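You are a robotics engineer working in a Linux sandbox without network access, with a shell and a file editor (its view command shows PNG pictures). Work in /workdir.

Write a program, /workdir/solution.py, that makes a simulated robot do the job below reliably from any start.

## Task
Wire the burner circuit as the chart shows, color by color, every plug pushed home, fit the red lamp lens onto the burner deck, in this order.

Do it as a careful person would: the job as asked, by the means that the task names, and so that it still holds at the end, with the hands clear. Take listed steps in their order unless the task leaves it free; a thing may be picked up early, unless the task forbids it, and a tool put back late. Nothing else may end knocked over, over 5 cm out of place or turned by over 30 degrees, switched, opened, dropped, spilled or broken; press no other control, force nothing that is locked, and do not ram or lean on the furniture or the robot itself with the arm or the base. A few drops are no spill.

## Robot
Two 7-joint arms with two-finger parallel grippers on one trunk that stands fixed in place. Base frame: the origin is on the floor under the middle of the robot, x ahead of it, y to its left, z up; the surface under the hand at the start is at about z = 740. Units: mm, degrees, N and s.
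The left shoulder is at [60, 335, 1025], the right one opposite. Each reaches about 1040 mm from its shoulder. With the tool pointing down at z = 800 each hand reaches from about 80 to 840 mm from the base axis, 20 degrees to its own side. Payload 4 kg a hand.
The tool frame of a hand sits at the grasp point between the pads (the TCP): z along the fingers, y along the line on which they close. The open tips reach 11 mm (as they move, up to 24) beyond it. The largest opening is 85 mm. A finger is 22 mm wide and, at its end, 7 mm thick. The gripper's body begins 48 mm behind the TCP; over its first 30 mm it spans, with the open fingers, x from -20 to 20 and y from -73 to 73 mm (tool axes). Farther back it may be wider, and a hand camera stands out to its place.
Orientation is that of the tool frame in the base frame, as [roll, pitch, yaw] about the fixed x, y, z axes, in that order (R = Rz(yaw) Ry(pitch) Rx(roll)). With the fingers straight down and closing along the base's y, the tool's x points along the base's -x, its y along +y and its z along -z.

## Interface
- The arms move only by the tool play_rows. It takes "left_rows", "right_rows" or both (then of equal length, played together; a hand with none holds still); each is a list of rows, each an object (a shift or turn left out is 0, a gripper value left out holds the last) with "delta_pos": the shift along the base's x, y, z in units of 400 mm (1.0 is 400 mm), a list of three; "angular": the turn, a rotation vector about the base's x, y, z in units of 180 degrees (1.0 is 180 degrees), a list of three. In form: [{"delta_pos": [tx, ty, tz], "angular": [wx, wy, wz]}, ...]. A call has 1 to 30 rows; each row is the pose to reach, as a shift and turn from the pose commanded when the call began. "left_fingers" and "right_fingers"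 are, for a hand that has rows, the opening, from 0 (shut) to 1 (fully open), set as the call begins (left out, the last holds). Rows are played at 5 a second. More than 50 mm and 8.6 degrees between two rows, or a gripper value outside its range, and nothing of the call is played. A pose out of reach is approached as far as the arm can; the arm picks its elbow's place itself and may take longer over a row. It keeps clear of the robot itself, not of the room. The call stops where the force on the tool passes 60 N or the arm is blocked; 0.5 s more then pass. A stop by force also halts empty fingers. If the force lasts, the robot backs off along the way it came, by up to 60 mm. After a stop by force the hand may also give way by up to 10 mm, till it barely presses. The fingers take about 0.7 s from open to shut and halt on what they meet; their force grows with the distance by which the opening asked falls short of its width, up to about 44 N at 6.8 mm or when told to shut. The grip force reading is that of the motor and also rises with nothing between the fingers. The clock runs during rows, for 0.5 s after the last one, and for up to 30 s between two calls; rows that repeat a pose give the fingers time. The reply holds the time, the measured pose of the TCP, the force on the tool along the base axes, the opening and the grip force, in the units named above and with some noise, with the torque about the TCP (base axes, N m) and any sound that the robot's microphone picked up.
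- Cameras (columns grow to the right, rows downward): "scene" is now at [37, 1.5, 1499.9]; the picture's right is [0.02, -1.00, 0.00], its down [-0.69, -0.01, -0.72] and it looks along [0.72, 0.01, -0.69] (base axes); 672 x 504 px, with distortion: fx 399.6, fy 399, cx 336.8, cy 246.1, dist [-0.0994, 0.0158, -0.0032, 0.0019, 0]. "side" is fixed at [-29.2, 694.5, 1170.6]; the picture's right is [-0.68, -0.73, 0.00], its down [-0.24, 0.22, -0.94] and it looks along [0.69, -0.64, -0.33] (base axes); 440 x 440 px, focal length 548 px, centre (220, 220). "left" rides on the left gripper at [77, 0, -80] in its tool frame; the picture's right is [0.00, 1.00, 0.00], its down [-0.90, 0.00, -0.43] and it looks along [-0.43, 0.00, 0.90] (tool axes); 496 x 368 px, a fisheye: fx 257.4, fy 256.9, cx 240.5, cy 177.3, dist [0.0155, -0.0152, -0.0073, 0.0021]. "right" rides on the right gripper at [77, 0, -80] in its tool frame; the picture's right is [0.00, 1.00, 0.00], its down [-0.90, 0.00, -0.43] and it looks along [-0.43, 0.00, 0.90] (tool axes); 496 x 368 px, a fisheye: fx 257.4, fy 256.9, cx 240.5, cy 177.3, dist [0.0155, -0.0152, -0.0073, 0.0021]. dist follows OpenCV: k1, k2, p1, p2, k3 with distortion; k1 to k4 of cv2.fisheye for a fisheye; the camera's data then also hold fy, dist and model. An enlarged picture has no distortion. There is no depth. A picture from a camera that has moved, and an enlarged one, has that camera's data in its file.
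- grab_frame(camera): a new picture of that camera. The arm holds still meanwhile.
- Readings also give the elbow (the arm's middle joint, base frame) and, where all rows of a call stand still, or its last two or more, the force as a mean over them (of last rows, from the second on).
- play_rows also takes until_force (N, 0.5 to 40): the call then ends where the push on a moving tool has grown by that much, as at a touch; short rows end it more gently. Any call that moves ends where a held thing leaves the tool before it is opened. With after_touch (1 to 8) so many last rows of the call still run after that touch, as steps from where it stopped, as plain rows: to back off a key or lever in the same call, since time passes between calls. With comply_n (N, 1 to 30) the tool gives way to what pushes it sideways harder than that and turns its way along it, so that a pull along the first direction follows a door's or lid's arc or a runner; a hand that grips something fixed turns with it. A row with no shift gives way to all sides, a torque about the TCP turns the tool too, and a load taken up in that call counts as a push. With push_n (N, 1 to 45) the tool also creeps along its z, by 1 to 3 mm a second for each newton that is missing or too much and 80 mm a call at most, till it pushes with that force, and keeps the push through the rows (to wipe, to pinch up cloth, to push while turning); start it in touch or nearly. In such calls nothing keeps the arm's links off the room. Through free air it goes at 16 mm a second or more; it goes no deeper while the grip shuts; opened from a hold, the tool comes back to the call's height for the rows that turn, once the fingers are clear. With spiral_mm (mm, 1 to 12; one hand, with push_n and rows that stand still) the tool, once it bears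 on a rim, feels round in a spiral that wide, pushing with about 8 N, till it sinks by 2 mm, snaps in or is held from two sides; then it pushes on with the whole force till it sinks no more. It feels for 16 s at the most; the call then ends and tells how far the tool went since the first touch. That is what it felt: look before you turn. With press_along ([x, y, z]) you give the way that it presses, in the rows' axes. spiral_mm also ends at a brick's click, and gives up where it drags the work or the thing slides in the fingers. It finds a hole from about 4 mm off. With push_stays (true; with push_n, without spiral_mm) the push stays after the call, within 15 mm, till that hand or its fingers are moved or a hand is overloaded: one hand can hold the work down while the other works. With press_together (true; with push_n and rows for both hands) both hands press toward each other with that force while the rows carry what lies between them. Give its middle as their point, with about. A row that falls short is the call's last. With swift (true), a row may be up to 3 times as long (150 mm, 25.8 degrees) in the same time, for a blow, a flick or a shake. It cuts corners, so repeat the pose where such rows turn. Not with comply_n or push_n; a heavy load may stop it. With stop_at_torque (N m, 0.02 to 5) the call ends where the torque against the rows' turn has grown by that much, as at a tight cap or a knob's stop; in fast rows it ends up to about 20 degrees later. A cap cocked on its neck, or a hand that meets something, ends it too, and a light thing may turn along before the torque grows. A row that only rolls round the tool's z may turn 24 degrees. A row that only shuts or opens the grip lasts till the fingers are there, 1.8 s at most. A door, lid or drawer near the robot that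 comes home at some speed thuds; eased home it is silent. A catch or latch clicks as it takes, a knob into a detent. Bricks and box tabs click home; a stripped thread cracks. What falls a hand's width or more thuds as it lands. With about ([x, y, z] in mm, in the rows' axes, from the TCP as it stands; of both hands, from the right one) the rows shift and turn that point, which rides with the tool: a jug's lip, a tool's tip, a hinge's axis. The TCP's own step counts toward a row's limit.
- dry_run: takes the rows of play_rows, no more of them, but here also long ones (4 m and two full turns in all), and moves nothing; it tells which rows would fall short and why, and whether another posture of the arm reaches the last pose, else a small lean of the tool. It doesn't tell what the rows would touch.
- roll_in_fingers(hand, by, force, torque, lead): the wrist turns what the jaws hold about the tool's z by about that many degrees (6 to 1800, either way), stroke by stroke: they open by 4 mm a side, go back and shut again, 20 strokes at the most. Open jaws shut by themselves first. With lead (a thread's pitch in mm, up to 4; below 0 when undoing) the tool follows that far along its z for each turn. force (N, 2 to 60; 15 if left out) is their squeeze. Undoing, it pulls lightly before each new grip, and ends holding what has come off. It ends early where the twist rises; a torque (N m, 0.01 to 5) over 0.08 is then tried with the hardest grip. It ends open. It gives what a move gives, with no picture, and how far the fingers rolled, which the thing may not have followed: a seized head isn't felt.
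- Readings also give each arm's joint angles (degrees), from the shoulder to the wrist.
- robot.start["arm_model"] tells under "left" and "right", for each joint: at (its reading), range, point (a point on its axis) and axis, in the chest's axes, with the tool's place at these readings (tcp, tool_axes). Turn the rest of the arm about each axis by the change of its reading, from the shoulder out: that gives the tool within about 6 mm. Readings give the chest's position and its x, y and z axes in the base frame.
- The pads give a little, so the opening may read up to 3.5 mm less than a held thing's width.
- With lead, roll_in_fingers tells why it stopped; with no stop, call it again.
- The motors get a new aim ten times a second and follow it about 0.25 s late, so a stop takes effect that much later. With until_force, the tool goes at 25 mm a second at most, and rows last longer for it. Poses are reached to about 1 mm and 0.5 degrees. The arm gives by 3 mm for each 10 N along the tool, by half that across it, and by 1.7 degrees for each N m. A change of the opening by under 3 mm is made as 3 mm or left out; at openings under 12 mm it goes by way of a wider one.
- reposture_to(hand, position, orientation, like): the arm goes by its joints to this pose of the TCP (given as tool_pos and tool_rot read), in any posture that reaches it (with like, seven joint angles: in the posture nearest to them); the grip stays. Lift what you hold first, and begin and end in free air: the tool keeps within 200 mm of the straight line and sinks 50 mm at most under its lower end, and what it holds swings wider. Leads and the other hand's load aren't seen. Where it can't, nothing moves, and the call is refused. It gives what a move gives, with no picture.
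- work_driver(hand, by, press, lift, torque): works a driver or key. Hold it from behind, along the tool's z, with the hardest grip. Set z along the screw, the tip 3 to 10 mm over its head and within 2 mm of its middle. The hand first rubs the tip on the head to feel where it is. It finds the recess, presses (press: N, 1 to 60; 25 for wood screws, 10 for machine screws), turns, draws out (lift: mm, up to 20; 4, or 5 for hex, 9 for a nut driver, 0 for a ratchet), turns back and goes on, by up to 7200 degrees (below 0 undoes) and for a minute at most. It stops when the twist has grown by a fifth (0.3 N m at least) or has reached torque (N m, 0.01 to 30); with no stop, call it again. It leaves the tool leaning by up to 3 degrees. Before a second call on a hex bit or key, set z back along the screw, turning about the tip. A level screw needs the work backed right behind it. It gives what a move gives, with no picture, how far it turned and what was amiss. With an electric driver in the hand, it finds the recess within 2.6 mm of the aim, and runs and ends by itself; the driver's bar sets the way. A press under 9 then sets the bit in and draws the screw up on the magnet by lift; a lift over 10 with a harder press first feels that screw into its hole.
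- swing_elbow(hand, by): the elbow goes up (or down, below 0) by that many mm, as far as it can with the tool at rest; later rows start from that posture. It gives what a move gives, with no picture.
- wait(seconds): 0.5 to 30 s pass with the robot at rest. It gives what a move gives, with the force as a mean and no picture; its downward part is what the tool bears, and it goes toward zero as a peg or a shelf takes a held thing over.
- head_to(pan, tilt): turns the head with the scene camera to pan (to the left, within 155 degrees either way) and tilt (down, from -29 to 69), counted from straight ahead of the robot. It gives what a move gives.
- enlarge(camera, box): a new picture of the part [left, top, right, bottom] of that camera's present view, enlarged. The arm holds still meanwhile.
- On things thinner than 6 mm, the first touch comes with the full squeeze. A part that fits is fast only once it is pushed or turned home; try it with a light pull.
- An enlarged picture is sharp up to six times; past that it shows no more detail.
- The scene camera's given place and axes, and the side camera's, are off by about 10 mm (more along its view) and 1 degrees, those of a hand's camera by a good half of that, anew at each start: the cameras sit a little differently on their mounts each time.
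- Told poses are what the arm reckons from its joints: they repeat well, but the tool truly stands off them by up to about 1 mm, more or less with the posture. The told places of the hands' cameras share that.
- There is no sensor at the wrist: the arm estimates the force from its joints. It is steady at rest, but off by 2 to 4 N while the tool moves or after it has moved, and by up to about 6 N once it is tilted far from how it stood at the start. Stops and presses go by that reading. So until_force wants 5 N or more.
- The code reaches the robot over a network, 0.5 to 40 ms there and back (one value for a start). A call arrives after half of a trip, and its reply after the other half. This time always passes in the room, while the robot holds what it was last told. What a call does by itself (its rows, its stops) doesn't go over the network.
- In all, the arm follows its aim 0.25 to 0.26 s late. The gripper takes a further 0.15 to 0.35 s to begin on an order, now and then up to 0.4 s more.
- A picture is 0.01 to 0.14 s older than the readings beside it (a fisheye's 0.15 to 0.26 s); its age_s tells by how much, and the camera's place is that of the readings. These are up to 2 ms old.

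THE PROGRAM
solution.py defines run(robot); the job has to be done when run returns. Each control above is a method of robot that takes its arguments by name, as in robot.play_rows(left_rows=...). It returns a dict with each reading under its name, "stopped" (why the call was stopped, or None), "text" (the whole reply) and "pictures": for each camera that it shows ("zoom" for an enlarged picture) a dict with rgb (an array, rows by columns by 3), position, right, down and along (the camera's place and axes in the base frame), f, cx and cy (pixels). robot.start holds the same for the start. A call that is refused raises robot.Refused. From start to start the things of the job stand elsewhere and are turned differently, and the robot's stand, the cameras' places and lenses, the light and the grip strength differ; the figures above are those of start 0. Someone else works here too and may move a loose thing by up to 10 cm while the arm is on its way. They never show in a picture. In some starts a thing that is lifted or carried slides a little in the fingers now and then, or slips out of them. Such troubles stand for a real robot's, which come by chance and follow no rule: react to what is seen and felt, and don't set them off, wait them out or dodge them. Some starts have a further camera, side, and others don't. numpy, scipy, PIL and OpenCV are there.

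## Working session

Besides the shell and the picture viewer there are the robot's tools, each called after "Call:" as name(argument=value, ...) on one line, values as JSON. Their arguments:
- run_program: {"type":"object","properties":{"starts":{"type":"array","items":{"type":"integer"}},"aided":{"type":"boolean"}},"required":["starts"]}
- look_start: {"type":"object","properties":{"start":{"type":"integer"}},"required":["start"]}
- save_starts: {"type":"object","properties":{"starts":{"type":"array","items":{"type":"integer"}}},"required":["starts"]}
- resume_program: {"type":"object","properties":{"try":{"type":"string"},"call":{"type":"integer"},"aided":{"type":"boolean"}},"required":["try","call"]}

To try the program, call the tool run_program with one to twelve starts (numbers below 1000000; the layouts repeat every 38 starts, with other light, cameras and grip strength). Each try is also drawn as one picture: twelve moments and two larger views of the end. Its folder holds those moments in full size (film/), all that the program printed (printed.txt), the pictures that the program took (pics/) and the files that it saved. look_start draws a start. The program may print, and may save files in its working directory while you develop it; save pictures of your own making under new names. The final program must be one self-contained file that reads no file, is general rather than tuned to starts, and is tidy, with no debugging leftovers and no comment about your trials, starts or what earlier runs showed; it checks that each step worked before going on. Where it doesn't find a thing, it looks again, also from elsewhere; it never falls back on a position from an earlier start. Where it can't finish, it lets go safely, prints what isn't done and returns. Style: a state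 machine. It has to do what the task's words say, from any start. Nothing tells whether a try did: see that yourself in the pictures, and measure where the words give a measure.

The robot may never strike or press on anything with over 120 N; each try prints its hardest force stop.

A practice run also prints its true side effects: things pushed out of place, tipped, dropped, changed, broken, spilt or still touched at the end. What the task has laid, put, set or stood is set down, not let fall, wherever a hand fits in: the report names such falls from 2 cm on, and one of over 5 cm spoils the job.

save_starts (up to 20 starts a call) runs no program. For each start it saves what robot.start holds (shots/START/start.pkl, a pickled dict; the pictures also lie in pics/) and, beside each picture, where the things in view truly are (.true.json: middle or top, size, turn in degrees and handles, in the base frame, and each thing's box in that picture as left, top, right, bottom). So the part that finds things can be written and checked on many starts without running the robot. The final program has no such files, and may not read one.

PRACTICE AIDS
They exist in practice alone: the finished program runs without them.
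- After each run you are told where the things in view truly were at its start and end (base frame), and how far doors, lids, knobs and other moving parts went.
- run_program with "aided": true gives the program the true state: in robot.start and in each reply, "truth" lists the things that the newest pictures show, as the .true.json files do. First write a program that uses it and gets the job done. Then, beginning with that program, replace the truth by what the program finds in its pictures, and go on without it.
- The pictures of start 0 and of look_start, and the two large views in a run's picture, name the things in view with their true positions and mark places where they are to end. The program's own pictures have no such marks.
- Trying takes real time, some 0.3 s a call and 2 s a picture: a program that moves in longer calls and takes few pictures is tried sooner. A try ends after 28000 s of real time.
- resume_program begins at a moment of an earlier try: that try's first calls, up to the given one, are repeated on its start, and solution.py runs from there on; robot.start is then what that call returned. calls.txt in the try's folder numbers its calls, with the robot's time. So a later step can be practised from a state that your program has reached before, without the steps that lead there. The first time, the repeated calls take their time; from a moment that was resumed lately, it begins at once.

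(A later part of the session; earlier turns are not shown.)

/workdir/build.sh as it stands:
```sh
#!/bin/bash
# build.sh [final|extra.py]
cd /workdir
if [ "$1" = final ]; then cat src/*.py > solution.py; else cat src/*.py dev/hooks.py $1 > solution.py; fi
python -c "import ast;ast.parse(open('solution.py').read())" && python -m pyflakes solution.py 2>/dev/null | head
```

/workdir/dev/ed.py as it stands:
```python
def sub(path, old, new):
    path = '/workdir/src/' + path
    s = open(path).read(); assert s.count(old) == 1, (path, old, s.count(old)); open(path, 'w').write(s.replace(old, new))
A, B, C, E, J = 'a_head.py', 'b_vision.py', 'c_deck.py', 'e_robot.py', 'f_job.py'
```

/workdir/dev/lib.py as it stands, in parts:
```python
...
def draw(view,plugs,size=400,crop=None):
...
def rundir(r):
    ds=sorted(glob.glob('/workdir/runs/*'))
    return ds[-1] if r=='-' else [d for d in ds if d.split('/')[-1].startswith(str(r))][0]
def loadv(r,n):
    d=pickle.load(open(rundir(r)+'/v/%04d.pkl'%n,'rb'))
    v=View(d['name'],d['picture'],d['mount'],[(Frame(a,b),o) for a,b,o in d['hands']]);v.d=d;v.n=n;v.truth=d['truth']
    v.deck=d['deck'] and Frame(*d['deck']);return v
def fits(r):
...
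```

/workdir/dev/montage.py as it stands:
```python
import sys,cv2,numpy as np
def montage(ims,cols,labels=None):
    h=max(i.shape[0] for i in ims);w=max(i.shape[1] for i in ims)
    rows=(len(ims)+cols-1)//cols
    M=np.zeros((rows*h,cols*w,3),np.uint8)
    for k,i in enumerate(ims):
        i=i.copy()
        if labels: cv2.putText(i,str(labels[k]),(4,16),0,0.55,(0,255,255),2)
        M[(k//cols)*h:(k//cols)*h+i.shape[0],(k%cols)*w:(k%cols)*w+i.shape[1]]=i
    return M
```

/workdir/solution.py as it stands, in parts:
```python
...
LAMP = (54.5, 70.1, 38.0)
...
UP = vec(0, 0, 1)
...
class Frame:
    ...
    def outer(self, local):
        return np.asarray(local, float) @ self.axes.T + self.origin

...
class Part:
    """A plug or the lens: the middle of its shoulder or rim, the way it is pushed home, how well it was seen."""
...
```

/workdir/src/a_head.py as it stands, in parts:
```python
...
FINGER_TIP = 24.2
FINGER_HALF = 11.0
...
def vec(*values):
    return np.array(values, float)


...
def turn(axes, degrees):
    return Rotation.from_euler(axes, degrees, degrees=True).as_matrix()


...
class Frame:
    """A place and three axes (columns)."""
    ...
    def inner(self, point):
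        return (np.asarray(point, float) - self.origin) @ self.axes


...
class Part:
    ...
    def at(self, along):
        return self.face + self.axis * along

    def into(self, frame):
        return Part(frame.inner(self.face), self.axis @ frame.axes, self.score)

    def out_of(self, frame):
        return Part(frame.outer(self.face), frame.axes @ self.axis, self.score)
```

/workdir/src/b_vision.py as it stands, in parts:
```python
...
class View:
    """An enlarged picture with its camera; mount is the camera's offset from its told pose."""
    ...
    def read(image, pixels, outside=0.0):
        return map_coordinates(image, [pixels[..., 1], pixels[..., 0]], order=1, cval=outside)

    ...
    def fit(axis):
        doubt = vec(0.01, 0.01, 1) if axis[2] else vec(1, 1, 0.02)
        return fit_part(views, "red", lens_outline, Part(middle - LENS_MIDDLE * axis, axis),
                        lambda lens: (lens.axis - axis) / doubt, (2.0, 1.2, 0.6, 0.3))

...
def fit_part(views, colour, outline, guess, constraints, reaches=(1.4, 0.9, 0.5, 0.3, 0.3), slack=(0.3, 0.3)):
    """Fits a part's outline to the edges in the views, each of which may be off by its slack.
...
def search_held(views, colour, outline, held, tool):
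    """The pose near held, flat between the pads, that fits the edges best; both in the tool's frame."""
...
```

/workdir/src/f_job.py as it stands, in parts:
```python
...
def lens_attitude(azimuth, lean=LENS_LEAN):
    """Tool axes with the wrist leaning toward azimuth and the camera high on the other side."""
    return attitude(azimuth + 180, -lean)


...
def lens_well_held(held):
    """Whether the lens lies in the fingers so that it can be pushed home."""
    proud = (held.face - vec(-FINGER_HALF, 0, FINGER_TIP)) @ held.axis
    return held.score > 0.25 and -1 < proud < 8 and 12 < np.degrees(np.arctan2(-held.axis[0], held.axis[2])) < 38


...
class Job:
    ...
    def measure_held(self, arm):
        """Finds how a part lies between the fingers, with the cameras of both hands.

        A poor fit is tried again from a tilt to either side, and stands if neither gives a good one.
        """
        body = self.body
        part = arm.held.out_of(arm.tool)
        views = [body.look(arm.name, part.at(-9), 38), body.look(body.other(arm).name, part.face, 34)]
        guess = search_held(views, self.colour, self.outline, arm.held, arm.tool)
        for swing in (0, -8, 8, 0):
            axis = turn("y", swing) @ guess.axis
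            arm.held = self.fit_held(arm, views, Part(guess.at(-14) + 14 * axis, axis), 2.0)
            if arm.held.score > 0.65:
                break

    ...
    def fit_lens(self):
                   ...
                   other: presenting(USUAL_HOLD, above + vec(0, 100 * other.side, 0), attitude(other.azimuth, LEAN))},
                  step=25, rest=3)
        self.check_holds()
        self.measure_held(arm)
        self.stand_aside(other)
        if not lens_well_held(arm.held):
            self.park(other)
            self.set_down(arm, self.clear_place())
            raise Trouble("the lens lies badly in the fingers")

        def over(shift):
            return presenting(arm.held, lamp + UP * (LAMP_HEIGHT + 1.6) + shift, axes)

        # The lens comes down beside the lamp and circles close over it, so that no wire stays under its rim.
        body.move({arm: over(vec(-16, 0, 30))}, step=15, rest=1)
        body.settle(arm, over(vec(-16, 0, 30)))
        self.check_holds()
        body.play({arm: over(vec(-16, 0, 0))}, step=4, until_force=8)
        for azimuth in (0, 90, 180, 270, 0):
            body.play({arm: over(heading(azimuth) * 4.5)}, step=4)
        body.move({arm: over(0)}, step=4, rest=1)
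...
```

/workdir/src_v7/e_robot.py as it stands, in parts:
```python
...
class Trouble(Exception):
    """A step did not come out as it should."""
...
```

```bash
cd /workdir && ./build.sh final && cmp solution.py dev/solution_043.py; sed -n '/== lift_lens/,$p' runs/044_start114027/log.txt | cut -c1-150 | head -60
```

```text
== lift_lens  after #590
  #591 821s play R[ 621.3 -302.9  846.1] F[ 1.  1. -2.] w27.6 sw11   
  #592 825s swin R[ 620.9 -302.3  845.2] F[-1.  1. -1.] w27.6 sw80 q[-44  75 -90 104  91  68 -43]   
  #593 828s play R[ 621.2 -302.5  805.8] F[ 1.  1. -1.] w27.6 sw80 {'until_force': 10}  
   > fit_part 0.2s [594] [ 627.4 -300.2  748.9] tilt 0.1 az 104 s0.88
  #595 830s play R[ 620.6 -302.2  770.6] F[ 2.  0. -1.] w27.6 sw80 {'until_force': 8}  
  #596 832s play R[ 620.7 -303.   770.6] F[ 1.  1. -1.] w15.6 sw80   
== fit_lens  after #596
  #597 834s play R[ 621.3 -302.4  963.7] F[-0.  1. -2.] w15.6 sw81   
  #598 839s play L[675.5 171.1 969. ] F[-0.  3. -2.] w20.1 sw85 R[675.4  63.1 969. ] F[ 1.  1. -2.] w15.6 sw73   
   > fit_part 0.3s [599, 600] [682.6  66.7 949.3] tilt 2.1 az 314 s0.88
  #601 841s play L[517.4 275.  970.2] F[-1.  1. -3.] w20.1 sw88   
  #602 844s play R[681.   60.1 850.6] F[ 0.  2. -1.] w15.6 sw73   
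  #603 844s play R[679.5  61.4 849. ] F[-1.  2. -1.] w15.6 sw73   
  #604 846s play R[680.7  60.8 849.8] F[-1.  2. -1.] w15.6 sw73   
  #605 848s play R[680.9  60.7 820.1] F[ 1.  1. -1.] w15.6 sw72 REL[-15.4  -0.3  12.9] {'until_force': 8}  
  #606 849s play R[700.9  61.  819.5] F[-0.  1. -1.] w15.6 sw74 REL[ 4.6  0.  12.3]   
  #607 850s play R[695.7  65.2 819.1] F[ 1.  0. -2.] w15.6 sw73 REL[-0.6  4.2 11.9]   
  #608 851s play R[691.7  60.5 819.6] F[ 1.  1. -2.] w15.6 sw73 REL[-4.6 -0.5 12.4]   
  #609 852s play R[696.4  56.  819.7] F[-0.  1. -2.] w15.6 sw73 REL[ 0.1 -5.  12.5]   
  #610 853s play R[700.2  60.7 819.5] F[ 0.  1. -2.] w15.6 sw73 REL[ 3.9 -0.3 12.3]   
  #611 854s play R[696.6  60.7 819.5] F[ 1.  1. -1.] w15.6 sw73 REL[ 0.3 -0.3 12.3]   
   > fit_part 0.1s [612] [703.3  64.6 799.6] tilt 0.6 az 118 s0.94
  #613 856s play R[696.9  61.2 818.4] F[0. 1. 6.] w15.6 sw72 REL[ 0.7  0.3 11.3] {'push_n': 7}  
  #614 861s play R[694.   64.  809.1] F[ 1.  1. -1.] w15.6 sw71 REL[-2.3  2.9  1.9] {'push_n': 9, 'spiral_mm': 3} {'the right tool went since the firs
  #615 864s play R[693.7  63.8 808.4] F[-0.  0. 17.] w15.6 sw70 REL[-2.1  2.9  1.4] {'push_n': 18}  
  #616 866s play R[694.   63.6 805.6] F[-0.  0. 27.] w15.6 sw70 REL[-1.4  2.8 -1.3] {'push_n': 28} {'heard': 'snap'} 
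  #617 868s play R[694.1  63.7 804. ] F[-0.  1. 28.] w15.6 sw70 REL[-1.3  2.7 -2.9] {'push_n': 28}  
  #618 871s play R[694.1  63.7 804. ] F[-0.  1. 28.] w15.6 sw70 REL[-1.4  2.7 -3. ] {'push_n': 28}  
  #619 873s play R[694.5  63.8 804.2] F[-1.  1.  2.] w15.9 sw70 REL[-1.7  2.7 -3. ] {'push_n': 2}  
  #620 875s play R[693.9  64.7 803.8] F[-1.  2.  2.] w23.1 sw70 REL[-2.3  3.6 -3.4]   
  #621 876s play R[694.2  63.6 827.9] F[ 1.  1. -2.] w23.7 sw69   
  #622 879s play R[644.6  50.6 946.9] F[ 0.  2. -2.] w23.7 sw68   
== check_work  after #622
  #623 880s play L[518.2 274.6 970. ] F[-1.  1. -3.] w20.1 sw88   
  #624 880s play R[644.7  51.3 957.6] F[ 0.  0. -2.] w23.7 sw68   
  #625 891s repo R[ 518.7 -185.6  969.9] F[ 1.  2. -1.] w23.7 sw78 q[ -46   62 -104  118   81   60  139]   
== finish  after #630
  #631 894s play L[518.2 274.5 970. ] F[-1.  1. -2.] w30.0 sw88   
  #632 897s repo L[ 379.8  439.5 1020.2] F[ 2.  1. -1.] w30.0 sw80 q[ -88   53 -127  125   62   81  118]   
  #633 898s play R[ 518.7 -185.6  969.9] F[ 1.  1. -1.] w30.3 sw78   
  #634 901s repo R[ 379.8 -440.3 1019.4] F[ 0.  1. -2.] w30.3 sw80 q[ -88   53 -127  125   62   81  118]   
```

```bash
cd /workdir; cmp solution.py dev/solution_043.py; grep -E "adjust|socket_shift|find_deck" runs/044_start114027/log.txt | cut -c1-330; grep -E "push_n': 7|spiral" runs/044_start114027/log.txt | cut -c1-260; python - <<'E'
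import sys; sys.path.insert(0,'/workdir/dev')
from lib import *
r='044_start114027';F=fits(r);ims=[]
for n in (599,600,612):
    v=loadv(r,n); ims.append(draw(v,F[n],450,18))
for n in (626,629,630):
    try: v=loadv(r,n)
    except Exception: continue
    P=Part(v.deck.outer(LAMP),-UP);P.lens=1; ims.append(draw(v,[P],450,25))
import os; print(sorted(os.listdir(rundir(r)+'/v'))[-5:])
cv2.imwrite('view/a.png',montage(ims,3))
E
```

```text
   > find_deck 0.3s (array([648.,   5., 740.]), 0.0)
   > adjust 0.2s (array([648.9,  -5.4, 739.9]), 0.02, 0.05, [10, 10, 8, 10, 10, 10, 8, 8, 9], {'scene': array([ 3. , -1.2, -5.5, -0.2,  0.4,  0.1]), 'left': array([-3.7, -3.5, -3.9,  0.3,  0.3, -0.8]), 'right': array([-8.2,  5.7, -7.2, -0. ,  0.3,  0.1])})
   > adjust 0.2s (array([648.6,  -5.2, 740.3]), 0.05, 0.05, [10, 10, 7, 10, 10, 10, 10, 7, 9, 10, 10], {'scene': array([ 3.1, -1.2, -6.1, -0.2,  0.4,  0.1]), 'left': array([-3.7, -3.4, -4.5,  0.3,  0.3, -0.8]), 'right': array([-8.4,  5.6, -7.8, -0. ,  0.3,  0.1])})
   > adjust 0.2s (array([648.6,  -5.2, 740.3]), 0.06, 0.05, [10, 10, 7, 10, 10, 10, 10, 7, 9, 10, 10], {'scene': array([ 3.2, -1.2, -6.1, -0.2,  0.4,  0.1]), 'left': array([-3.7, -3.4, -4.5,  0.3,  0.3, -0.8]), 'right': array([-8.4,  5.6, -7.8, -0. ,  0.3,  0.1])})
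   > adjust 0.2s (array([648.6,  -5.2, 740.3]), 0.05, 0.04, [10, 10, 7, 10, 10, 10, 10, 7, 9, 10, 10], {'scene': array([ 3.1, -1.2, -6.1, -0.2,  0.4,  0.1]), 'left': array([-3.7, -3.4, -4.5,  0.3,  0.3, -0.8]), 'right': array([-8.4,  5.6, -7.8, -0. ,  0.3,  0.1])})
   > socket_shift 0.0s (110, array([0.5, 0.2, 0.5]))
   > socket_shift 0.0s (124, array([-0.1,  0.5,  0.3]))
   > socket_shift 0.0s (220, array([0.7, 0.2, 0.5]))
   > socket_shift 0.0s (234, array([-0.1,  0.4,  0.2]))
   > socket_shift 0.0s (327, array([-0.1, -1. , -0.2]))
   > socket_shift 0.0s (344, array([-0. ,  0.2,  0.4]))
   > socket_shift 0.0s (437, array([-0.5, -1.2, -0.1]))
   > socket_shift 0.0s (451, array([-0.1,  0.3,  0.2]))
   > socket_shift 0.0s (540, array([-0.6, -1.3, -0.2]))
   > socket_shift 0.0s (555, array([0.1, 0.1, 0.3]))
  #112 166s play L[665.2 152.3 815.6] F[-0.  3.  6.] w10.8 sw90 REL[0.8 0.2 6. ] {'push_n': 7}  
  #126 189s play R[639.4  75.3 825.8] F[-2.  0.  6.] w10.8 sw64 REL[-0.3  0.4 12.9] {'push_n': 7}  
  #127 192s play R[638.8  74.8 819.5] F[ 0.  1. -0.] w10.8 sw64 REL[-0.8 -0.   6.6] {'push_n': 9, 'spiral_mm': 3} {'the right tool went since the first touc': '[-0.7, -0.4, -6.5]', 'stopped in row 9 (right hand)': 'it sank and bears again, or is held from two 
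  #222 313s play L[619.1 152.  815.6] F[-2.  4.  4.] w10.8 sw90 REL[ 0.6 -0.   6.1] {'push_n': 7}  
  #236 337s play R[602.5  72.9 822.5] F[-1. -0.  7.] w10.8 sw59 REL[-0.5  0.4  9.3] {'push_n': 7}  
  #331 464s play L[635.6  49.  819. ] F[0. 4. 6.] w10.8 sw52 REL[ 0.5 -1.   5.3] {'push_n': 7}  
  #346 490s play R[697.   20.  818.2] F[-2. -0.  7.] w10.8 sw68 REL[0.6 0.7 9.6] {'push_n': 7}  
  #439 612s play L[637.   23.6 819.3] F[-2.  3.  7.] w10.8 sw42 REL[-0.1 -1.3  4.7] {'push_n': 7}  
  #453 636s play R[658.9 -40.4 813.5] F[-3.  0.  7.] w10.8 sw99 REL[-0.6 -0.   5.5] {'push_n': 7}  
  #542 751s play L[603.   24.5 820. ] F[-4.  2.  6.] w10.5 sw42 REL[-0.2 -1.2  5.4] {'push_n': 7}  
  #557 779s play R[625.7 -39.9 813.8] F[-3.  2.  5.] w10.8 sw76 REL[-0.6 -0.3  5.9] {'push_n': 7}  
  #613 856s play R[696.9  61.2 818.4] F[0. 1. 6.] w15.6 sw72 REL[ 0.7  0.3 11.3] {'push_n': 7}  
  #614 861s play R[694.   64.  809.1] F[ 1.  1. -1.] w15.6 sw71 REL[-2.3  2.9  1.9] {'push_n': 9, 'spiral_mm': 3} {'the right tool went since the first touc': '[-2.8, 2.8, -9.4]', 'stopped in row 9 (right hand)': 'it sank and bears again, or is held from two s
['0600.pkl', '0612.pkl', '0628.pkl', '0629.pkl', '0630.pkl']
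```

View /workdir/view/a.png

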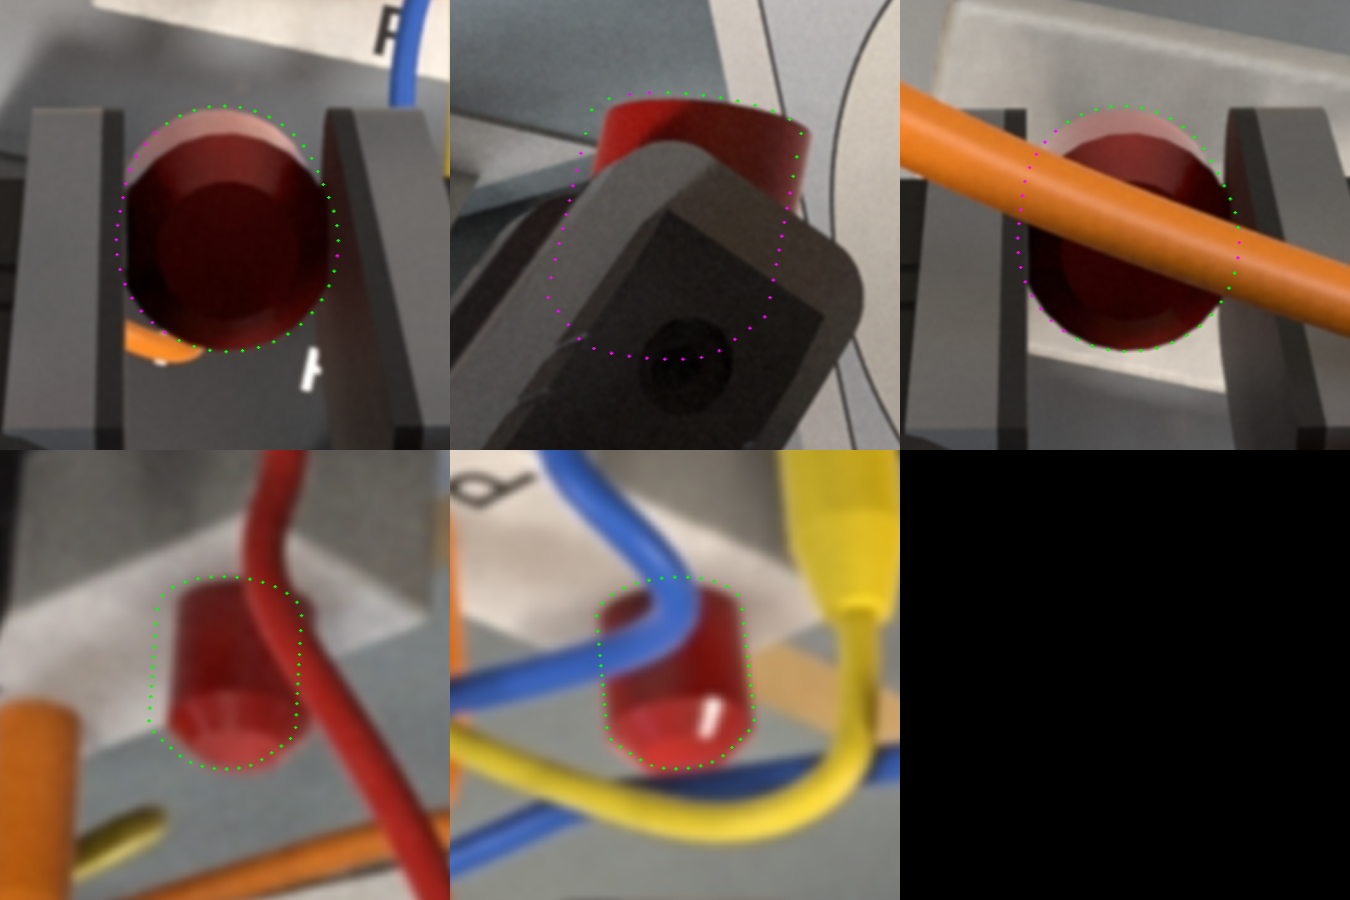

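```bash
cd /workdir && cat > dev/l7.py <<'E'
import sys; sys.path.insert(0,'/workdir/dev')
from lib import *
r='044_start114027';F=fits(r);ref=[loadv(r,599),loadv(r,600)]
def load(n,like):
    p=f'/workdir/runs/043_start114027/pics/{n}_zoom'; j=json.load(open(p+'.json')); j=j.get('camera',j) if isinstance(j.get('camera'),dict) else j
    j['rgb']=cv2.imread(p+'.png')[:,:,::-1]
    return j
pics=[load(639,0),load(640,1)]
print({k:v for k,v in pics[0].items() if k!='rgb'})
# tool poses: same offset from the camera's place as in the reference run, same attitude
hands=list(ref[0].hands)
for i,(p,v) in enumerate(zip(pics,ref)):
    k=0 if v.name=='left' else 1; t,o=v.hands[k]; hands[k]=(Frame(t.origin+vec(*p['position'])-v.told.origin,t.axes),o)
views=[View(v.name,p,v.mount,hands) for p,v in zip(pics,ref)]
tool=hands[1][0]; h=F[594][0].into(loadv(r,594).hands[1][0])
h=Part(F[599][0].into(ref[0].hands[1][0]).face*[1,0,1],lens_attitude(180).T@-UP)
def fit_held(views,o,tool,known,doubt):
    def constraints(fit):
        local = fit.into(tool)
        return np.concatenate([(local.face - known.face) / vec(doubt, 0.6, doubt),(local.axis - known.axis) / vec(doubt / 30, 0.02, doubt / 30)])
    return fit_part(views,'red',o,known.out_of(tool),constraints,np.geomspace(max(0.6*doubt,0.6),0.3,5),(0.1,0.8)).into(tool)
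g=search_held(views,'red',held_lens_outline,h,tool); ims=[]
print('known',h,'\nsearch',g)
for sw in (0,-8,8):
    ax=turn('y',sw)@g.axis; f=fit_held(views,held_lens_outline,tool,Part(g.at(-14)+14*ax,ax),2.0)
    print(sw,f,'proud %.1f'%((f.face-vec(-FINGER_HALF,0,FINGER_TIP))@f.axis),'tilt %.1f'%np.degrees(np.arctan2(-f.axis[0],f.axis[2])),lens_well_held(f))
    P=f.out_of(tool);P.lens=1; ims+=[draw(v,[P],400,18) for v in views]
cv2.imwrite('view/a.png',montage(ims,4))
E
python dev/l7.py
```

```text
{'position': [713.2, 72.2, 1073.4], 'right': [0.2061, -0.9785, 0.0032], 'down': [-0.9783, -0.2061, 0.0256], 'along': [-0.0244, -0.0083, -0.9996], 'f': 753.2, 'cx': 249.7, 'cy': 57.1, 'age_s': 0.237}
known Part(face=array([-4.45, -0.  , 29.49]), axis=array([-0.41,  0.  ,  0.91]), score=0.0) 
search Part(face=array([-3.45,  0.  , 31.49]), axis=array([-0.39,  0.  ,  0.92]), score=0.0)
0 Part(face=array([-3.66,  0.15, 31.16]), axis=array([-0.41, -0.  ,  0.91]), score=0.2727272727272727) proud 3.4 tilt 24.1 True
-8 Part(face=array([-5.28, -0.1 , 30.45]), axis=array([-0.48, -0.  ,  0.88]), score=0.23333333333333334) proud 2.7 tilt 28.8 False
8 Part(face=array([-2.94, -0.11, 31.39]), axis=array([-0.37,  0.01,  0.93]), score=0.11764705882352941) proud 3.7 tilt 21.8 False
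```

View /workdir/view/a.png

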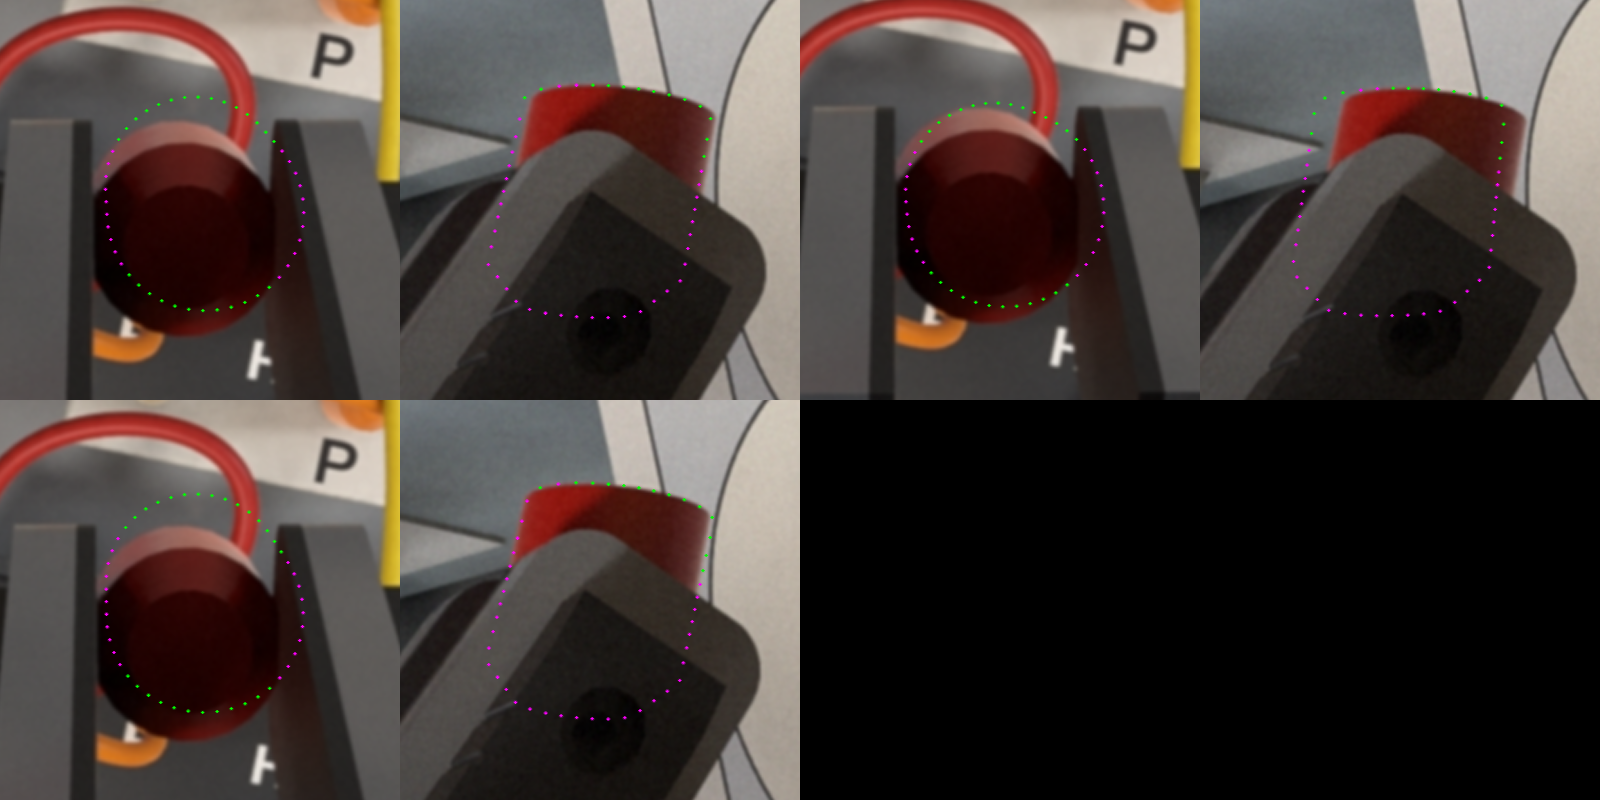

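```bash
cd /workdir && python - <<'E'
s=open('dev/l7.py').read()
s=s.replace("hands[k]=(Frame(t.origin+vec(*p['position'])-v.told.origin,t.axes),o)",
"T=View(v.name,p,v.mount).told; ax=T.axes@v.told.axes.T@t.axes; hands[k]=(Frame(T.origin-ax@t.inner(v.told.origin),ax),o); print(hands[k][0].origin,t.origin,Rotation.from_matrix(ax@t.axes.T).as_rotvec(degrees=True))")
open('dev/l7.py','w').write(s)
E
python dev/l7.py; sed -n '/63[2-9]\b/p;/64[0-2]\b/p' runs/043_start114027/calls.txt | cut -c1-200 | head; grep -n "enlarge" runs/043_start114027/calls.txt | sed -n 175,180p | cut -c1-200
```

```text
{'position': [713.2, 72.2, 1073.4], 'right': [0.2061, -0.9785, 0.0032], 'down': [-0.9783, -0.2061, 0.0256], 'along': [-0.0244, -0.0083, -0.9996], 'f': 753.2, 'cx': 249.7, 'cy': 57.1, 'age_s': 0.237}
[676.58  63.49 969.29] [675.4  63.1 969. ] [-0.35  0.05 -0.19]
[676.1  171.23 969.8 ] [675.5 171.1 969. ] [ 0.17 -0.08  0.05]
known Part(face=array([-4.45, -0.  , 29.49]), axis=array([-0.41,  0.  ,  0.91]), score=0.0) 
search Part(face=array([-3.15,  0.  , 31.79]), axis=array([-0.36,  0.  ,  0.93]), score=0.0)
0 Part(face=array([-3.48, -0.08, 31.27]), axis=array([-0.4 ,  0.  ,  0.92]), score=0.1935483870967742) proud 3.5 tilt 23.7 False
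-8 Part(face=array([-5.04, -1.76, 30.06]), axis=array([-0.42,  0.01,  0.91]), score=0.6060606060606061) proud 2.8 tilt 24.5 True
8 Part(face=array([-1.38, -0.06, 31.89]), axis=array([-0.25,  0.  ,  0.97]), score=0.24242424242424243) proud 5.0 tilt 14.5 False
442 633.1 s play_rows
443 634.8 s play_rows
444 634.8 s enlarge
445 636.1 s play_rows
446 638.4 s play_rows
447 640.8 s play_rows
632 917.1 s enlarge
633 917.2 s enlarge
634 920.3 s play_rows
635 922.6 s play_rows
582:582 822.7 s enlarge
583:583 822.8 s enlarge
588:588 831.7 s enlarge
593:593 842.6 s enlarge
594:594 842.7 s enlarge
599:599 849.3 s enlarge
```

View /workdir/view/a.png

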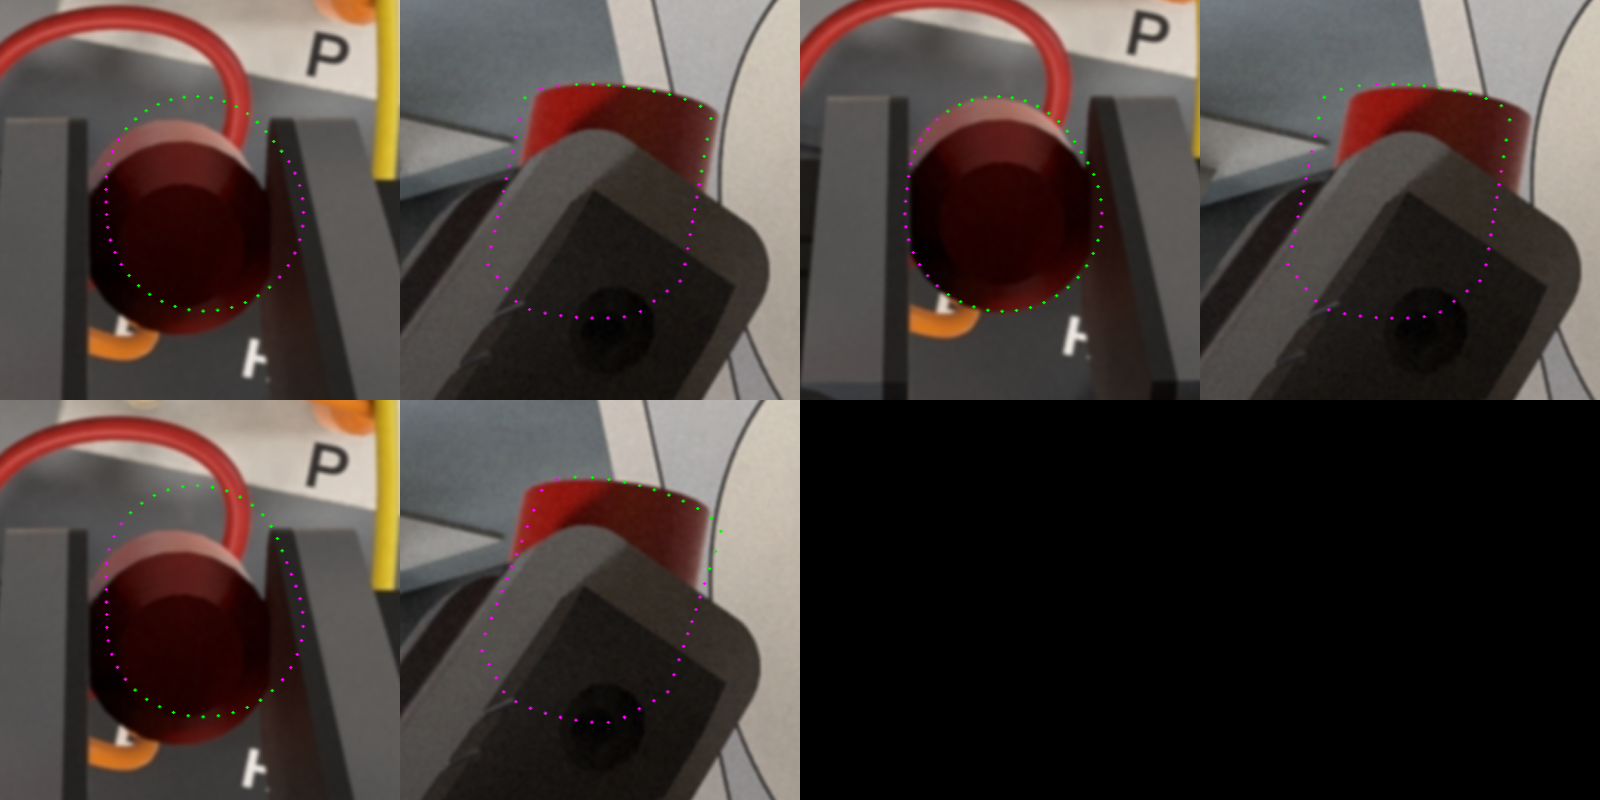

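```bash
cd /workdir && cat > dev/y1.py <<'E'
import sys; sys.path.insert(0,'/workdir/dev')
from lib import *
import re,os
for d in sorted(glob.glob('/workdir/runs/*')):
    if not os.path.exists(d+'/log.txt') or int(os.path.basename(d)[:3])<34: continue
    r=os.path.basename(d);st='';F=fits(r);Y={'left':[],'right':[]};L=[];M={}
    for l in open(d+'/log.txt'):
        if l.startswith('=='): st=l.split()[1]
        m=re.search(r'fit_part \S+ \[(\d+), (\d+)\] .* s([\d.]+)',l)
        if m and st in('fit_lens','measure_plugs') and float(m[3])>0.6:
            v=loadv(r,int(m[1])); h=F[int(m[1])][0].into(v.hands[v.name=='right'][0]); M[v.name]=v.mount
            (L if st=='fit_lens' else Y[v.name]).append(round(float(h.face[1]),1) if st!='fit_lens' else (v.name[0],round(float(h.face[1]),1)))
    print(r,Y,L[:2])
E
python dev/y1.py
```

```text
034_start48 {'left': [-0.3, -0.4, -0.3, -0.1, -0.1], 'right': [-0.1, -0.1, -0.2, -0.3, -0.3]} [('r', -0.5)]
034_start49 {'left': [0.1, 0.0, 0.3, 0.2, 0.3], 'right': [-0.1, -0.2, -0.2, -0.2, -0.1]} [('r', -0.0), ('r', -0.1)]
034_start50 {'left': [-0.4, -0.4, -0.1, -0.2, -0.3], 'right': [0.5, 0.3, 0.5, -0.1, 0.0]} [('r', 1.0)]
034_start51 {'left': [0.0, 0.2, 0.2, 0.0], 'right': [0.7, 0.9, 1.0, 0.7, 0.8]} [('r', -0.1)]
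034_start53 {'left': [-0.2, -0.3, -0.1, -0.2, -0.2], 'right': [0.1, 0.2, 0.0, -0.0, -0.1]} [('r', 0.9)]
034_start54 {'left': [-0.1, 0.2, 0.4, 0.1, 0.1], 'right': [-0.1, 0.2, -0.2, -0.1, -0.1]} [('r', -0.8)]
034_start60 {'left': [-0.6, -0.4, -0.3, -0.6, -0.2], 'right': [0.1, -0.3, -0.2, -0.3, -0.3]} [('r', -0.8)]
034_start62 {'left': [0.1, 0.1, 0.1, -0.1, 0.2], 'right': [-0.1, 0.2, -0.3, 0.1, -0.0]} [('r', -0.2)]
036_start1005 {'left': [-0.7, -0.8, -1.0, -0.6, -0.7], 'right': [0.1, 0.3, 0.2, 0.1, 0.3]} [('r', 0.6)]
036_start2033 {'left': [0.2, -0.1, -0.2, -0.2, 0.1], 'right': [0.1, 0.1, 0.3, 0.2, 0.7, 0.2]} [('r', -0.5)]
036_start64 {'left': [0.0, -0.0, -0.2, -0.2, 0.2], 'right': [-0.0, -0.3, -0.4, 0.3, -0.1]} [('r', 0.4)]
036_start66 {'left': [-0.7, -0.5, -0.6, -0.9, -0.5], 'right': [-0.6, -0.3, -0.6, -0.4, -0.4]} [('r', 0.8), ('r', 0.6)]
040_start102624 {'left': [0.1, 0.2, -0.3, 0.2, 0.1], 'right': [-0.2, -0.2, -0.1, -0.1, 0.2]} [('r', 0.2), ('r', 0.5)]
040_start54 {'left': [0.3, 0.2, 0.1, 0.1, -0.0], 'right': [0.6, 0.2, 0.2, -0.0, 0.1]} [('r', -0.7), ('r', -0.5)]
040_start72216 {'left': [0.0, 0.1, 0.4, 0.2, 0.1], 'right': [0.5, 0.6, 0.5, 0.3, 0.5]} [('r', 0.1), ('r', 0.3)]
040_start79818 {'left': [0.2, -0.2, -0.1, 0.1, -0.3], 'right': [0.7, 0.4, 0.6, 0.2, 0.5]} [('r', -0.1), ('r', -0.1)]
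041_start102624 {'left': [-0.2, -0.3, -0.1, -0.5, -0.0], 'right': [-0.4, -0.0, -0.5, -0.5, -0.6]} [('r', -0.3), ('r', -0.0)]
041_start79818 {'left': [0.0, 0.2, -0.2, 0.2, 0.5], 'right': [0.6, 0.7, 0.9, 0.8, 0.6]} [('r', 0.4), ('r', 0.4)]
042_start102624 {'left': [0.4, 0.5, 0.5, 0.8, 0.4], 'right': [-0.2, -0.4, 0.1, 0.0, -0.0]} [('r', 0.4)]
042_start28 {'left': [0.4, 0.4, 0.6, 0.2, 0.3], 'right': [0.2, 0.2, 0.0, 0.1, 0.0]} [('r', -0.3)]
042_start33 {'left': [0.5, 0.6, 0.6, 0.4, 0.4], 'right': [0.4, 0.1, 0.5, 0.3, 0.3]} [('l', 0.2)]
042_start79818 {'left': [0.4, -0.1, 0.0, 0.2, -0.2], 'right': [0.6, 0.5, 0.4, 0.4, 0.4]} [('r', 0.1)]
044_start114027 {'left': [-0.5, -0.3, -0.3, -0.2, -0.3], 'right': [-1.1, -0.6, -1.0, -1.1, -0.7]} [('r', -1.7)]
```

```bash
cd /workdir && cat > dev/y2.py <<'E'
import sys; sys.path.insert(0,'/workdir/dev')
from lib import *
import re,os
rows=[]
for d in sorted(glob.glob('/workdir/runs/*')):
    if not os.path.exists(d+'/log.txt') or int(os.path.basename(d)[:3])<30: continue
    r=os.path.basename(d);st='';F=fits(r);y=None;P={'left':[],'right':[]};first=None
    for l in open(d+'/log.txt'):
        if l.startswith('=='): st=l.split()[1]
        m=re.search(r'fit_part \S+ \[(\d+)(, \d+)?\] .* s([\d.]+)',l)
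        if m and st in('fit_lens','measure_plugs'):
            v=loadv(r,int(m[1])); t=v.hands[v.name=='right'][0]; h=F[int(m[1])][0].into(t)
            if st=='fit_lens': y=h.face[1]; ty=t.axes[:,1]; name=v.name; first=None
            elif float(m[3])>0.6: P[v.name].append(h.face[1])
        m=re.search(r'F\[(.*?)\] w(1[56][\d.]*) .*REL\[(.*?)\] {.push_n.: (\d+)',l)
        if m and st=='fit_lens':
            rel=np.fromstring(m[3],sep=' '); f=np.fromstring(m[1],sep=' ')
            if first is None: first=rel
            if m[4]=='2': 
                rest=(rel+0.15*f)@ty
                print(r,name[0],'lens y %.1f plugs y %.1f | first z %.1f y %.1f | end y %.1f'%(y,np.mean(P[name]) if P[name] else np.nan,first[2],first@ty,rest)); rows.append((y,rest))
R=np.array(rows); print(np.corrcoef(R.T)[0,1],np.polyfit(R[:,0],R[:,1],1))
E
python dev/y2.py
```

```text
030_start22 r lens y 1.1 plugs y nan | first z 1.0 y 1.0 | end y 1.7
030_start24 r lens y -0.6 plugs y nan | first z 1.6 y -0.6 | end y -0.4
030_start33 l lens y -0.9 plugs y nan | first z 1.6 y -0.9 | end y -1.2
030_start34 r lens y -0.5 plugs y nan | first z 1.7 y -0.4 | end y -0.2
031_start22 r lens y 0.9 plugs y nan | first z 0.8 y 0.9 | end y 1.4
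031_start24 r lens y -0.9 plugs y nan | first z 1.7 y -0.9 | end y -1.0
031_start6 l lens y 1.4 plugs y nan | first z 11.7 y 0.0 | end y 2.1
034_start48 r lens y -0.8 plugs y -0.2 | first z 1.8 y -0.6 | end y -0.9
034_start49 r lens y -0.5 plugs y -0.2 | first z 1.7 y -0.7 | end y 0.1
034_start50 r lens y 1.4 plugs y 0.3 | first z 10.8 y -0.0 | end y 1.9
034_start51 r lens y -0.2 plugs y 0.8 | first z 1.3 y 0.1 | end y 0.6
034_start53 r lens y 1.0 plugs y 0.1 | first z 1.0 y 0.5 | end y 1.2
034_start54 r lens y -1.0 plugs y -0.1 | first z 3.6 y -0.5 | end y -1.4
034_start60 r lens y -0.9 plugs y -0.2 | first z 2.1 y -1.4 | end y -1.8
034_start62 r lens y -0.1 plugs y -0.0 | first z 1.7 y -0.0 | end y -0.2
036_start1005 r lens y 0.9 plugs y 0.2 | first z 1.6 y 0.3 | end y 0.8
036_start2033 r lens y -0.6 plugs y 0.3 | first z 2.2 y 0.0 | end y -0.4
036_start64 r lens y 0.8 plugs y -0.1 | first z 1.7 y 0.2 | end y 0.4
036_start66 r lens y 0.8 plugs y -0.4 | first z 1.6 y -0.2 | end y 0.1
040_start102624 r lens y 0.4 plugs y -0.1 | first z 1.6 y 0.3 | end y -0.4
040_start102624 r lens y 0.5 plugs y -0.1 | first z 1.7 y 0.4 | end y 0.4
040_start54 r lens y -0.7 plugs y 0.2 | first z 1.5 y -0.5 | end y -0.6
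040_start72216 r lens y 0.3 plugs y 0.5 | first z 1.7 y 0.7 | end y 0.7
040_start79818 r lens y -0.0 plugs y 0.5 | first z 1.1 y 0.4 | end y 0.4
041_start102624 r lens y 0.1 plugs y -0.4 | first z 1.4 y 0.3 | end y -0.4
041_start79818 r lens y 0.1 plugs y 0.7 | first z 1.1 y 0.4 | end y 0.7
042_start102624 r lens y 0.2 plugs y -0.1 | first z 1.0 y 0.2 | end y 0.4
042_start28 r lens y -0.3 plugs y 0.1 | first z 1.4 y -0.1 | end y -0.0
042_start33 l lens y 0.1 plugs y 0.5 | first z 3.3 y 0.2 | end y 0.5
042_start79818 r lens y -0.0 plugs y 0.4 | first z 1.7 y -0.0 | end y 0.1
044_start114027 r lens y -1.8 plugs y -0.9 | first z 11.3 y -0.5 | end y -3.1
0.906582477618465 [1.27 0.05]
```

```bash
cd /workdir && cat > dev/y3.py <<'E'
import sys; sys.path.insert(0,'/workdir/dev')
from lib import *
import re,os
for r in ('044_start114027','034_start50'):
    st='';F=fits(r);ref=None
    for l in open(rundir(r)+'/log.txt'):
        if l.startswith('=='): st=l.split()[1]
        m=re.search(r'fit_part \S+ \[(\d+)(, \d+)?\] .* s([\d.]+)',l)
        if m and st in('fit_lens','measure_plugs','insert_plug','lift_lens'):
            v=loadv(r,int(m[1]))
            if v.name!='right': continue
            t=v.hands[1][0]; h=F[int(m[1])][0].into(t); R=t.axes.T@v.told.axes
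            if ref is None: ref=R
            print(r,m[1],st,'eye',t.inner(v.told.origin),'rot',Rotation.from_matrix(R@ref.T).as_rotvec(degrees=True),'held',h.face,'f %.1f'%v.focal,v.centre)
E
python dev/y3.py
```

```text
044_start114027 105 measure_plugs eye [ 76.99   0.33 -79.92] rot [-0.  0.  0.] held [ 9.32 -1.13 30.51] f 745.8 [249.5 106. ]
044_start114027 124 insert_plug eye [ 77.     0.42 -80.05] rot [0.01 0.   0.04] held [ 9.29 -1.07 30.5 ] f 515.3 [254.5 201.9]
044_start114027 215 measure_plugs eye [ 76.88   0.87 -80.17] rot [ 0.02 -0.04  0.01] held [ 6.18 -0.57 32.86] f 745.8 [249.5 106. ]
044_start114027 234 insert_plug eye [ 77.24   0.47 -80.04] rot [ 0.04 -0.08  0.02] held [ 6.28 -1.08 32.93] f 529.5 [250.5 194.7]
044_start114027 323 measure_plugs eye [ 76.87   0.73 -79.68] rot [ 0.1  -0.03  0.05] held [ 6.94 -0.98 31.87] f 744.6 [249.5 102.8]
044_start114027 344 insert_plug eye [ 77.14   0.32 -80.01] rot [ 0.02 -0.08  0.02] held [ 6.9  -1.29 31.86] f 525.5 [251.8 193.7]
044_start114027 432 measure_plugs eye [ 77.08   0.39 -79.84] rot [ 0.04 -0.03 -0.03] held [11.4  -1.13 29.69] f 757.3 [249.5 105.9]
044_start114027 451 insert_plug eye [ 76.9    0.65 -79.98] rot [-0.    0.04  0.05] held [11.31 -1.03 29.64] f 505.2 [254.3 211.4]
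044_start114027 535 measure_plugs eye [ 76.89   0.51 -80.05] rot [-0.03  0.01  0.  ] held [11.93 -0.75 28.8 ] f 746.9 [249.5 109.3]
044_start114027 555 insert_plug eye [ 77.01   0.54 -79.85] rot [ 0.08 -0.01  0.02] held [11.93 -1.09 28.81] f 500.1 [254.2 212.8]
044_start114027 594 lift_lens eye [ 76.43  -0.23 -79.81] rot [ 0.09  0.09 -0.01] held [-20.73   0.03  62.91] f 1290.4 [250.4  19. ]
044_start114027 599 fit_lens eye [ 76.69  -0.57 -79.84] rot [ 0.09  0.06 -0.01] held [-4.45 -1.73 29.49] f 754.4 [249.7  62. ]
044_start114027 612 fit_lens eye [ 76.83  -0.37 -80.03] rot [-0.03  0.02  0.09] held [-4.55 -1.78 29.46] f 972.9 [269.2  20.4]
034_start50 98 measure_plugs eye [ 76.95  -0.26 -79.68] rot [0. 0. 0.] held [ 9.44  0.49 31.4 ] f 740.7 [244.4 108.4]
034_start50 115 insert_plug eye [ 77.17  -0.55 -80.06] rot [-0.01  0.04 -0.03] held [ 9.49  0.3  31.44] f 521.1 [242.5 209.6]
034_start50 198 measure_plugs eye [ 77.06  -0.57 -80.12] rot [-0.02  0.04 -0.08] held [ 9.51  0.31 31.04] f 740.7 [244.4 108.4]
034_start50 215 insert_plug eye [ 77.2   -0.58 -79.82] rot [-0.01  0.01 -0.04] held [ 9.64  0.07 31.13] f 517.8 [246.5 209.7]
034_start50 298 measure_plugs eye [ 76.86  -0.42 -80.11] rot [-0.1   0.03 -0.08] held [ 9.84  0.55 31.42] f 741.3 [244.2 110.2]
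034_start50 316 insert_plug eye [ 77.08  -0.45 -80.02] rot [ 0.01 -0.02 -0.02] held [ 9.88  0.28 31.46] f 518.3 [243.9 212.1]
034_start50 398 measure_plugs eye [ 76.84  -0.85 -79.85] rot [-0.02  0.03 -0.06] held [10.41 -0.06 30.8 ] f 745.8 [242.7 106. ]
034_start50 417 insert_plug eye [ 77.02  -0.37 -79.73] rot [ 0.01 -0.   -0.04] held [10.5   0.29 30.88] f 512.4 [246.5 212.5]
034_start50 499 measure_plugs eye [ 77.03  -0.81 -79.78] rot [-0.02 -0.02 -0.08] held [10.64  0.03 30.91] f 746.3 [242.5 109.3]
034_start50 517 insert_plug eye [ 77.36  -0.39 -79.93] rot [-0.02  0.03 -0.08] held [10.82  0.44 31.03] f 512.9 [246.5 216.3]
034_start50 556 lift_lens eye [ 77.55   0.53 -80.01] rot [-0.06 -0.09 -0.05] held [-21.02   0.61  62.1 ] f 1290.4 [239.7  26.5]
034_start50 561 fit_lens eye [ 76.87   0.33 -80.09] rot [ 0.   -0.06 -0.04] held [-6.45  0.98 30.92] f 749.1 [244.2  63.1]
034_start50 572 fit_lens eye [ 76.76   0.74 -79.81] rot [-0.01 -0.07 -0.02] held [-6.4   1.43 30.96] f 999.7 [230.1  13. ]
```

```bash
cd /workdir && cp -r src src_v8 && python - <<'E'
exec(open('/workdir/dev/ed.py').read())
sub(J,'''        A poor fit is tried again from a tilt to either side, and stands if neither gives a good one.
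        """
        body = self.body
        part = arm.held.out_of(arm.tool)
''','''        A poor fit is tried again from a tilt and a shift to either side, and stands if none gives a good one.
        """
        body, known = self.body, arm.held
        part = known.out_of(arm.tool)
''')
sub(J,'''        guess = search_held(views, self.colour, self.outline, arm.held, arm.tool)
        for swing in (0, -8, 8, 0):
            axis''','''        for swing, aside in ((0, 0), (-8, 0), (8, 0), (0, -1.5), (0, 1.5), (0, 0)):
            start = Part(known.face + vec(0, aside, 0), known.axis)
            guess = search_held(views, self.colour, self.outline, start, arm.tool)
            axis''')
sub(J,'''            raise Trouble("the lens lies badly in the fingers")

''','''            raise Trouble("the lens lies badly in the fingers")
        # The pads centre the lens, so what it seems to lie off their middle is the camera's error.
        lamp = lamp + axes[:, 1] * arm.held.face[1]

''')
E
cat >> dev/l7.py <<'E'
t=time.process_time()
for aside in (-1.5,1.5):
    g=search_held(views,'red',held_lens_outline,Part(h.face+vec(0,aside,0),h.axis),tool); f=fit_held(views,held_lens_outline,tool,g,2.0); print('aside',aside,f,lens_well_held(f))
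print(time.process_time()-t)
E
python dev/l7.py | tail -3; awk 'length>120' src/*.py; ./build.sh
```

```text
aside -1.5 Part(face=array([-5.04, -2.17, 30.03]), axis=array([-0.41,  0.01,  0.91]), score=0.8235294117647058) True
aside 1.5 Part(face=array([-2.79,  1.53, 32.28]), axis=array([-0.4 , -0.  ,  0.92]), score=0.10810810810810811) False
1.482448669
```

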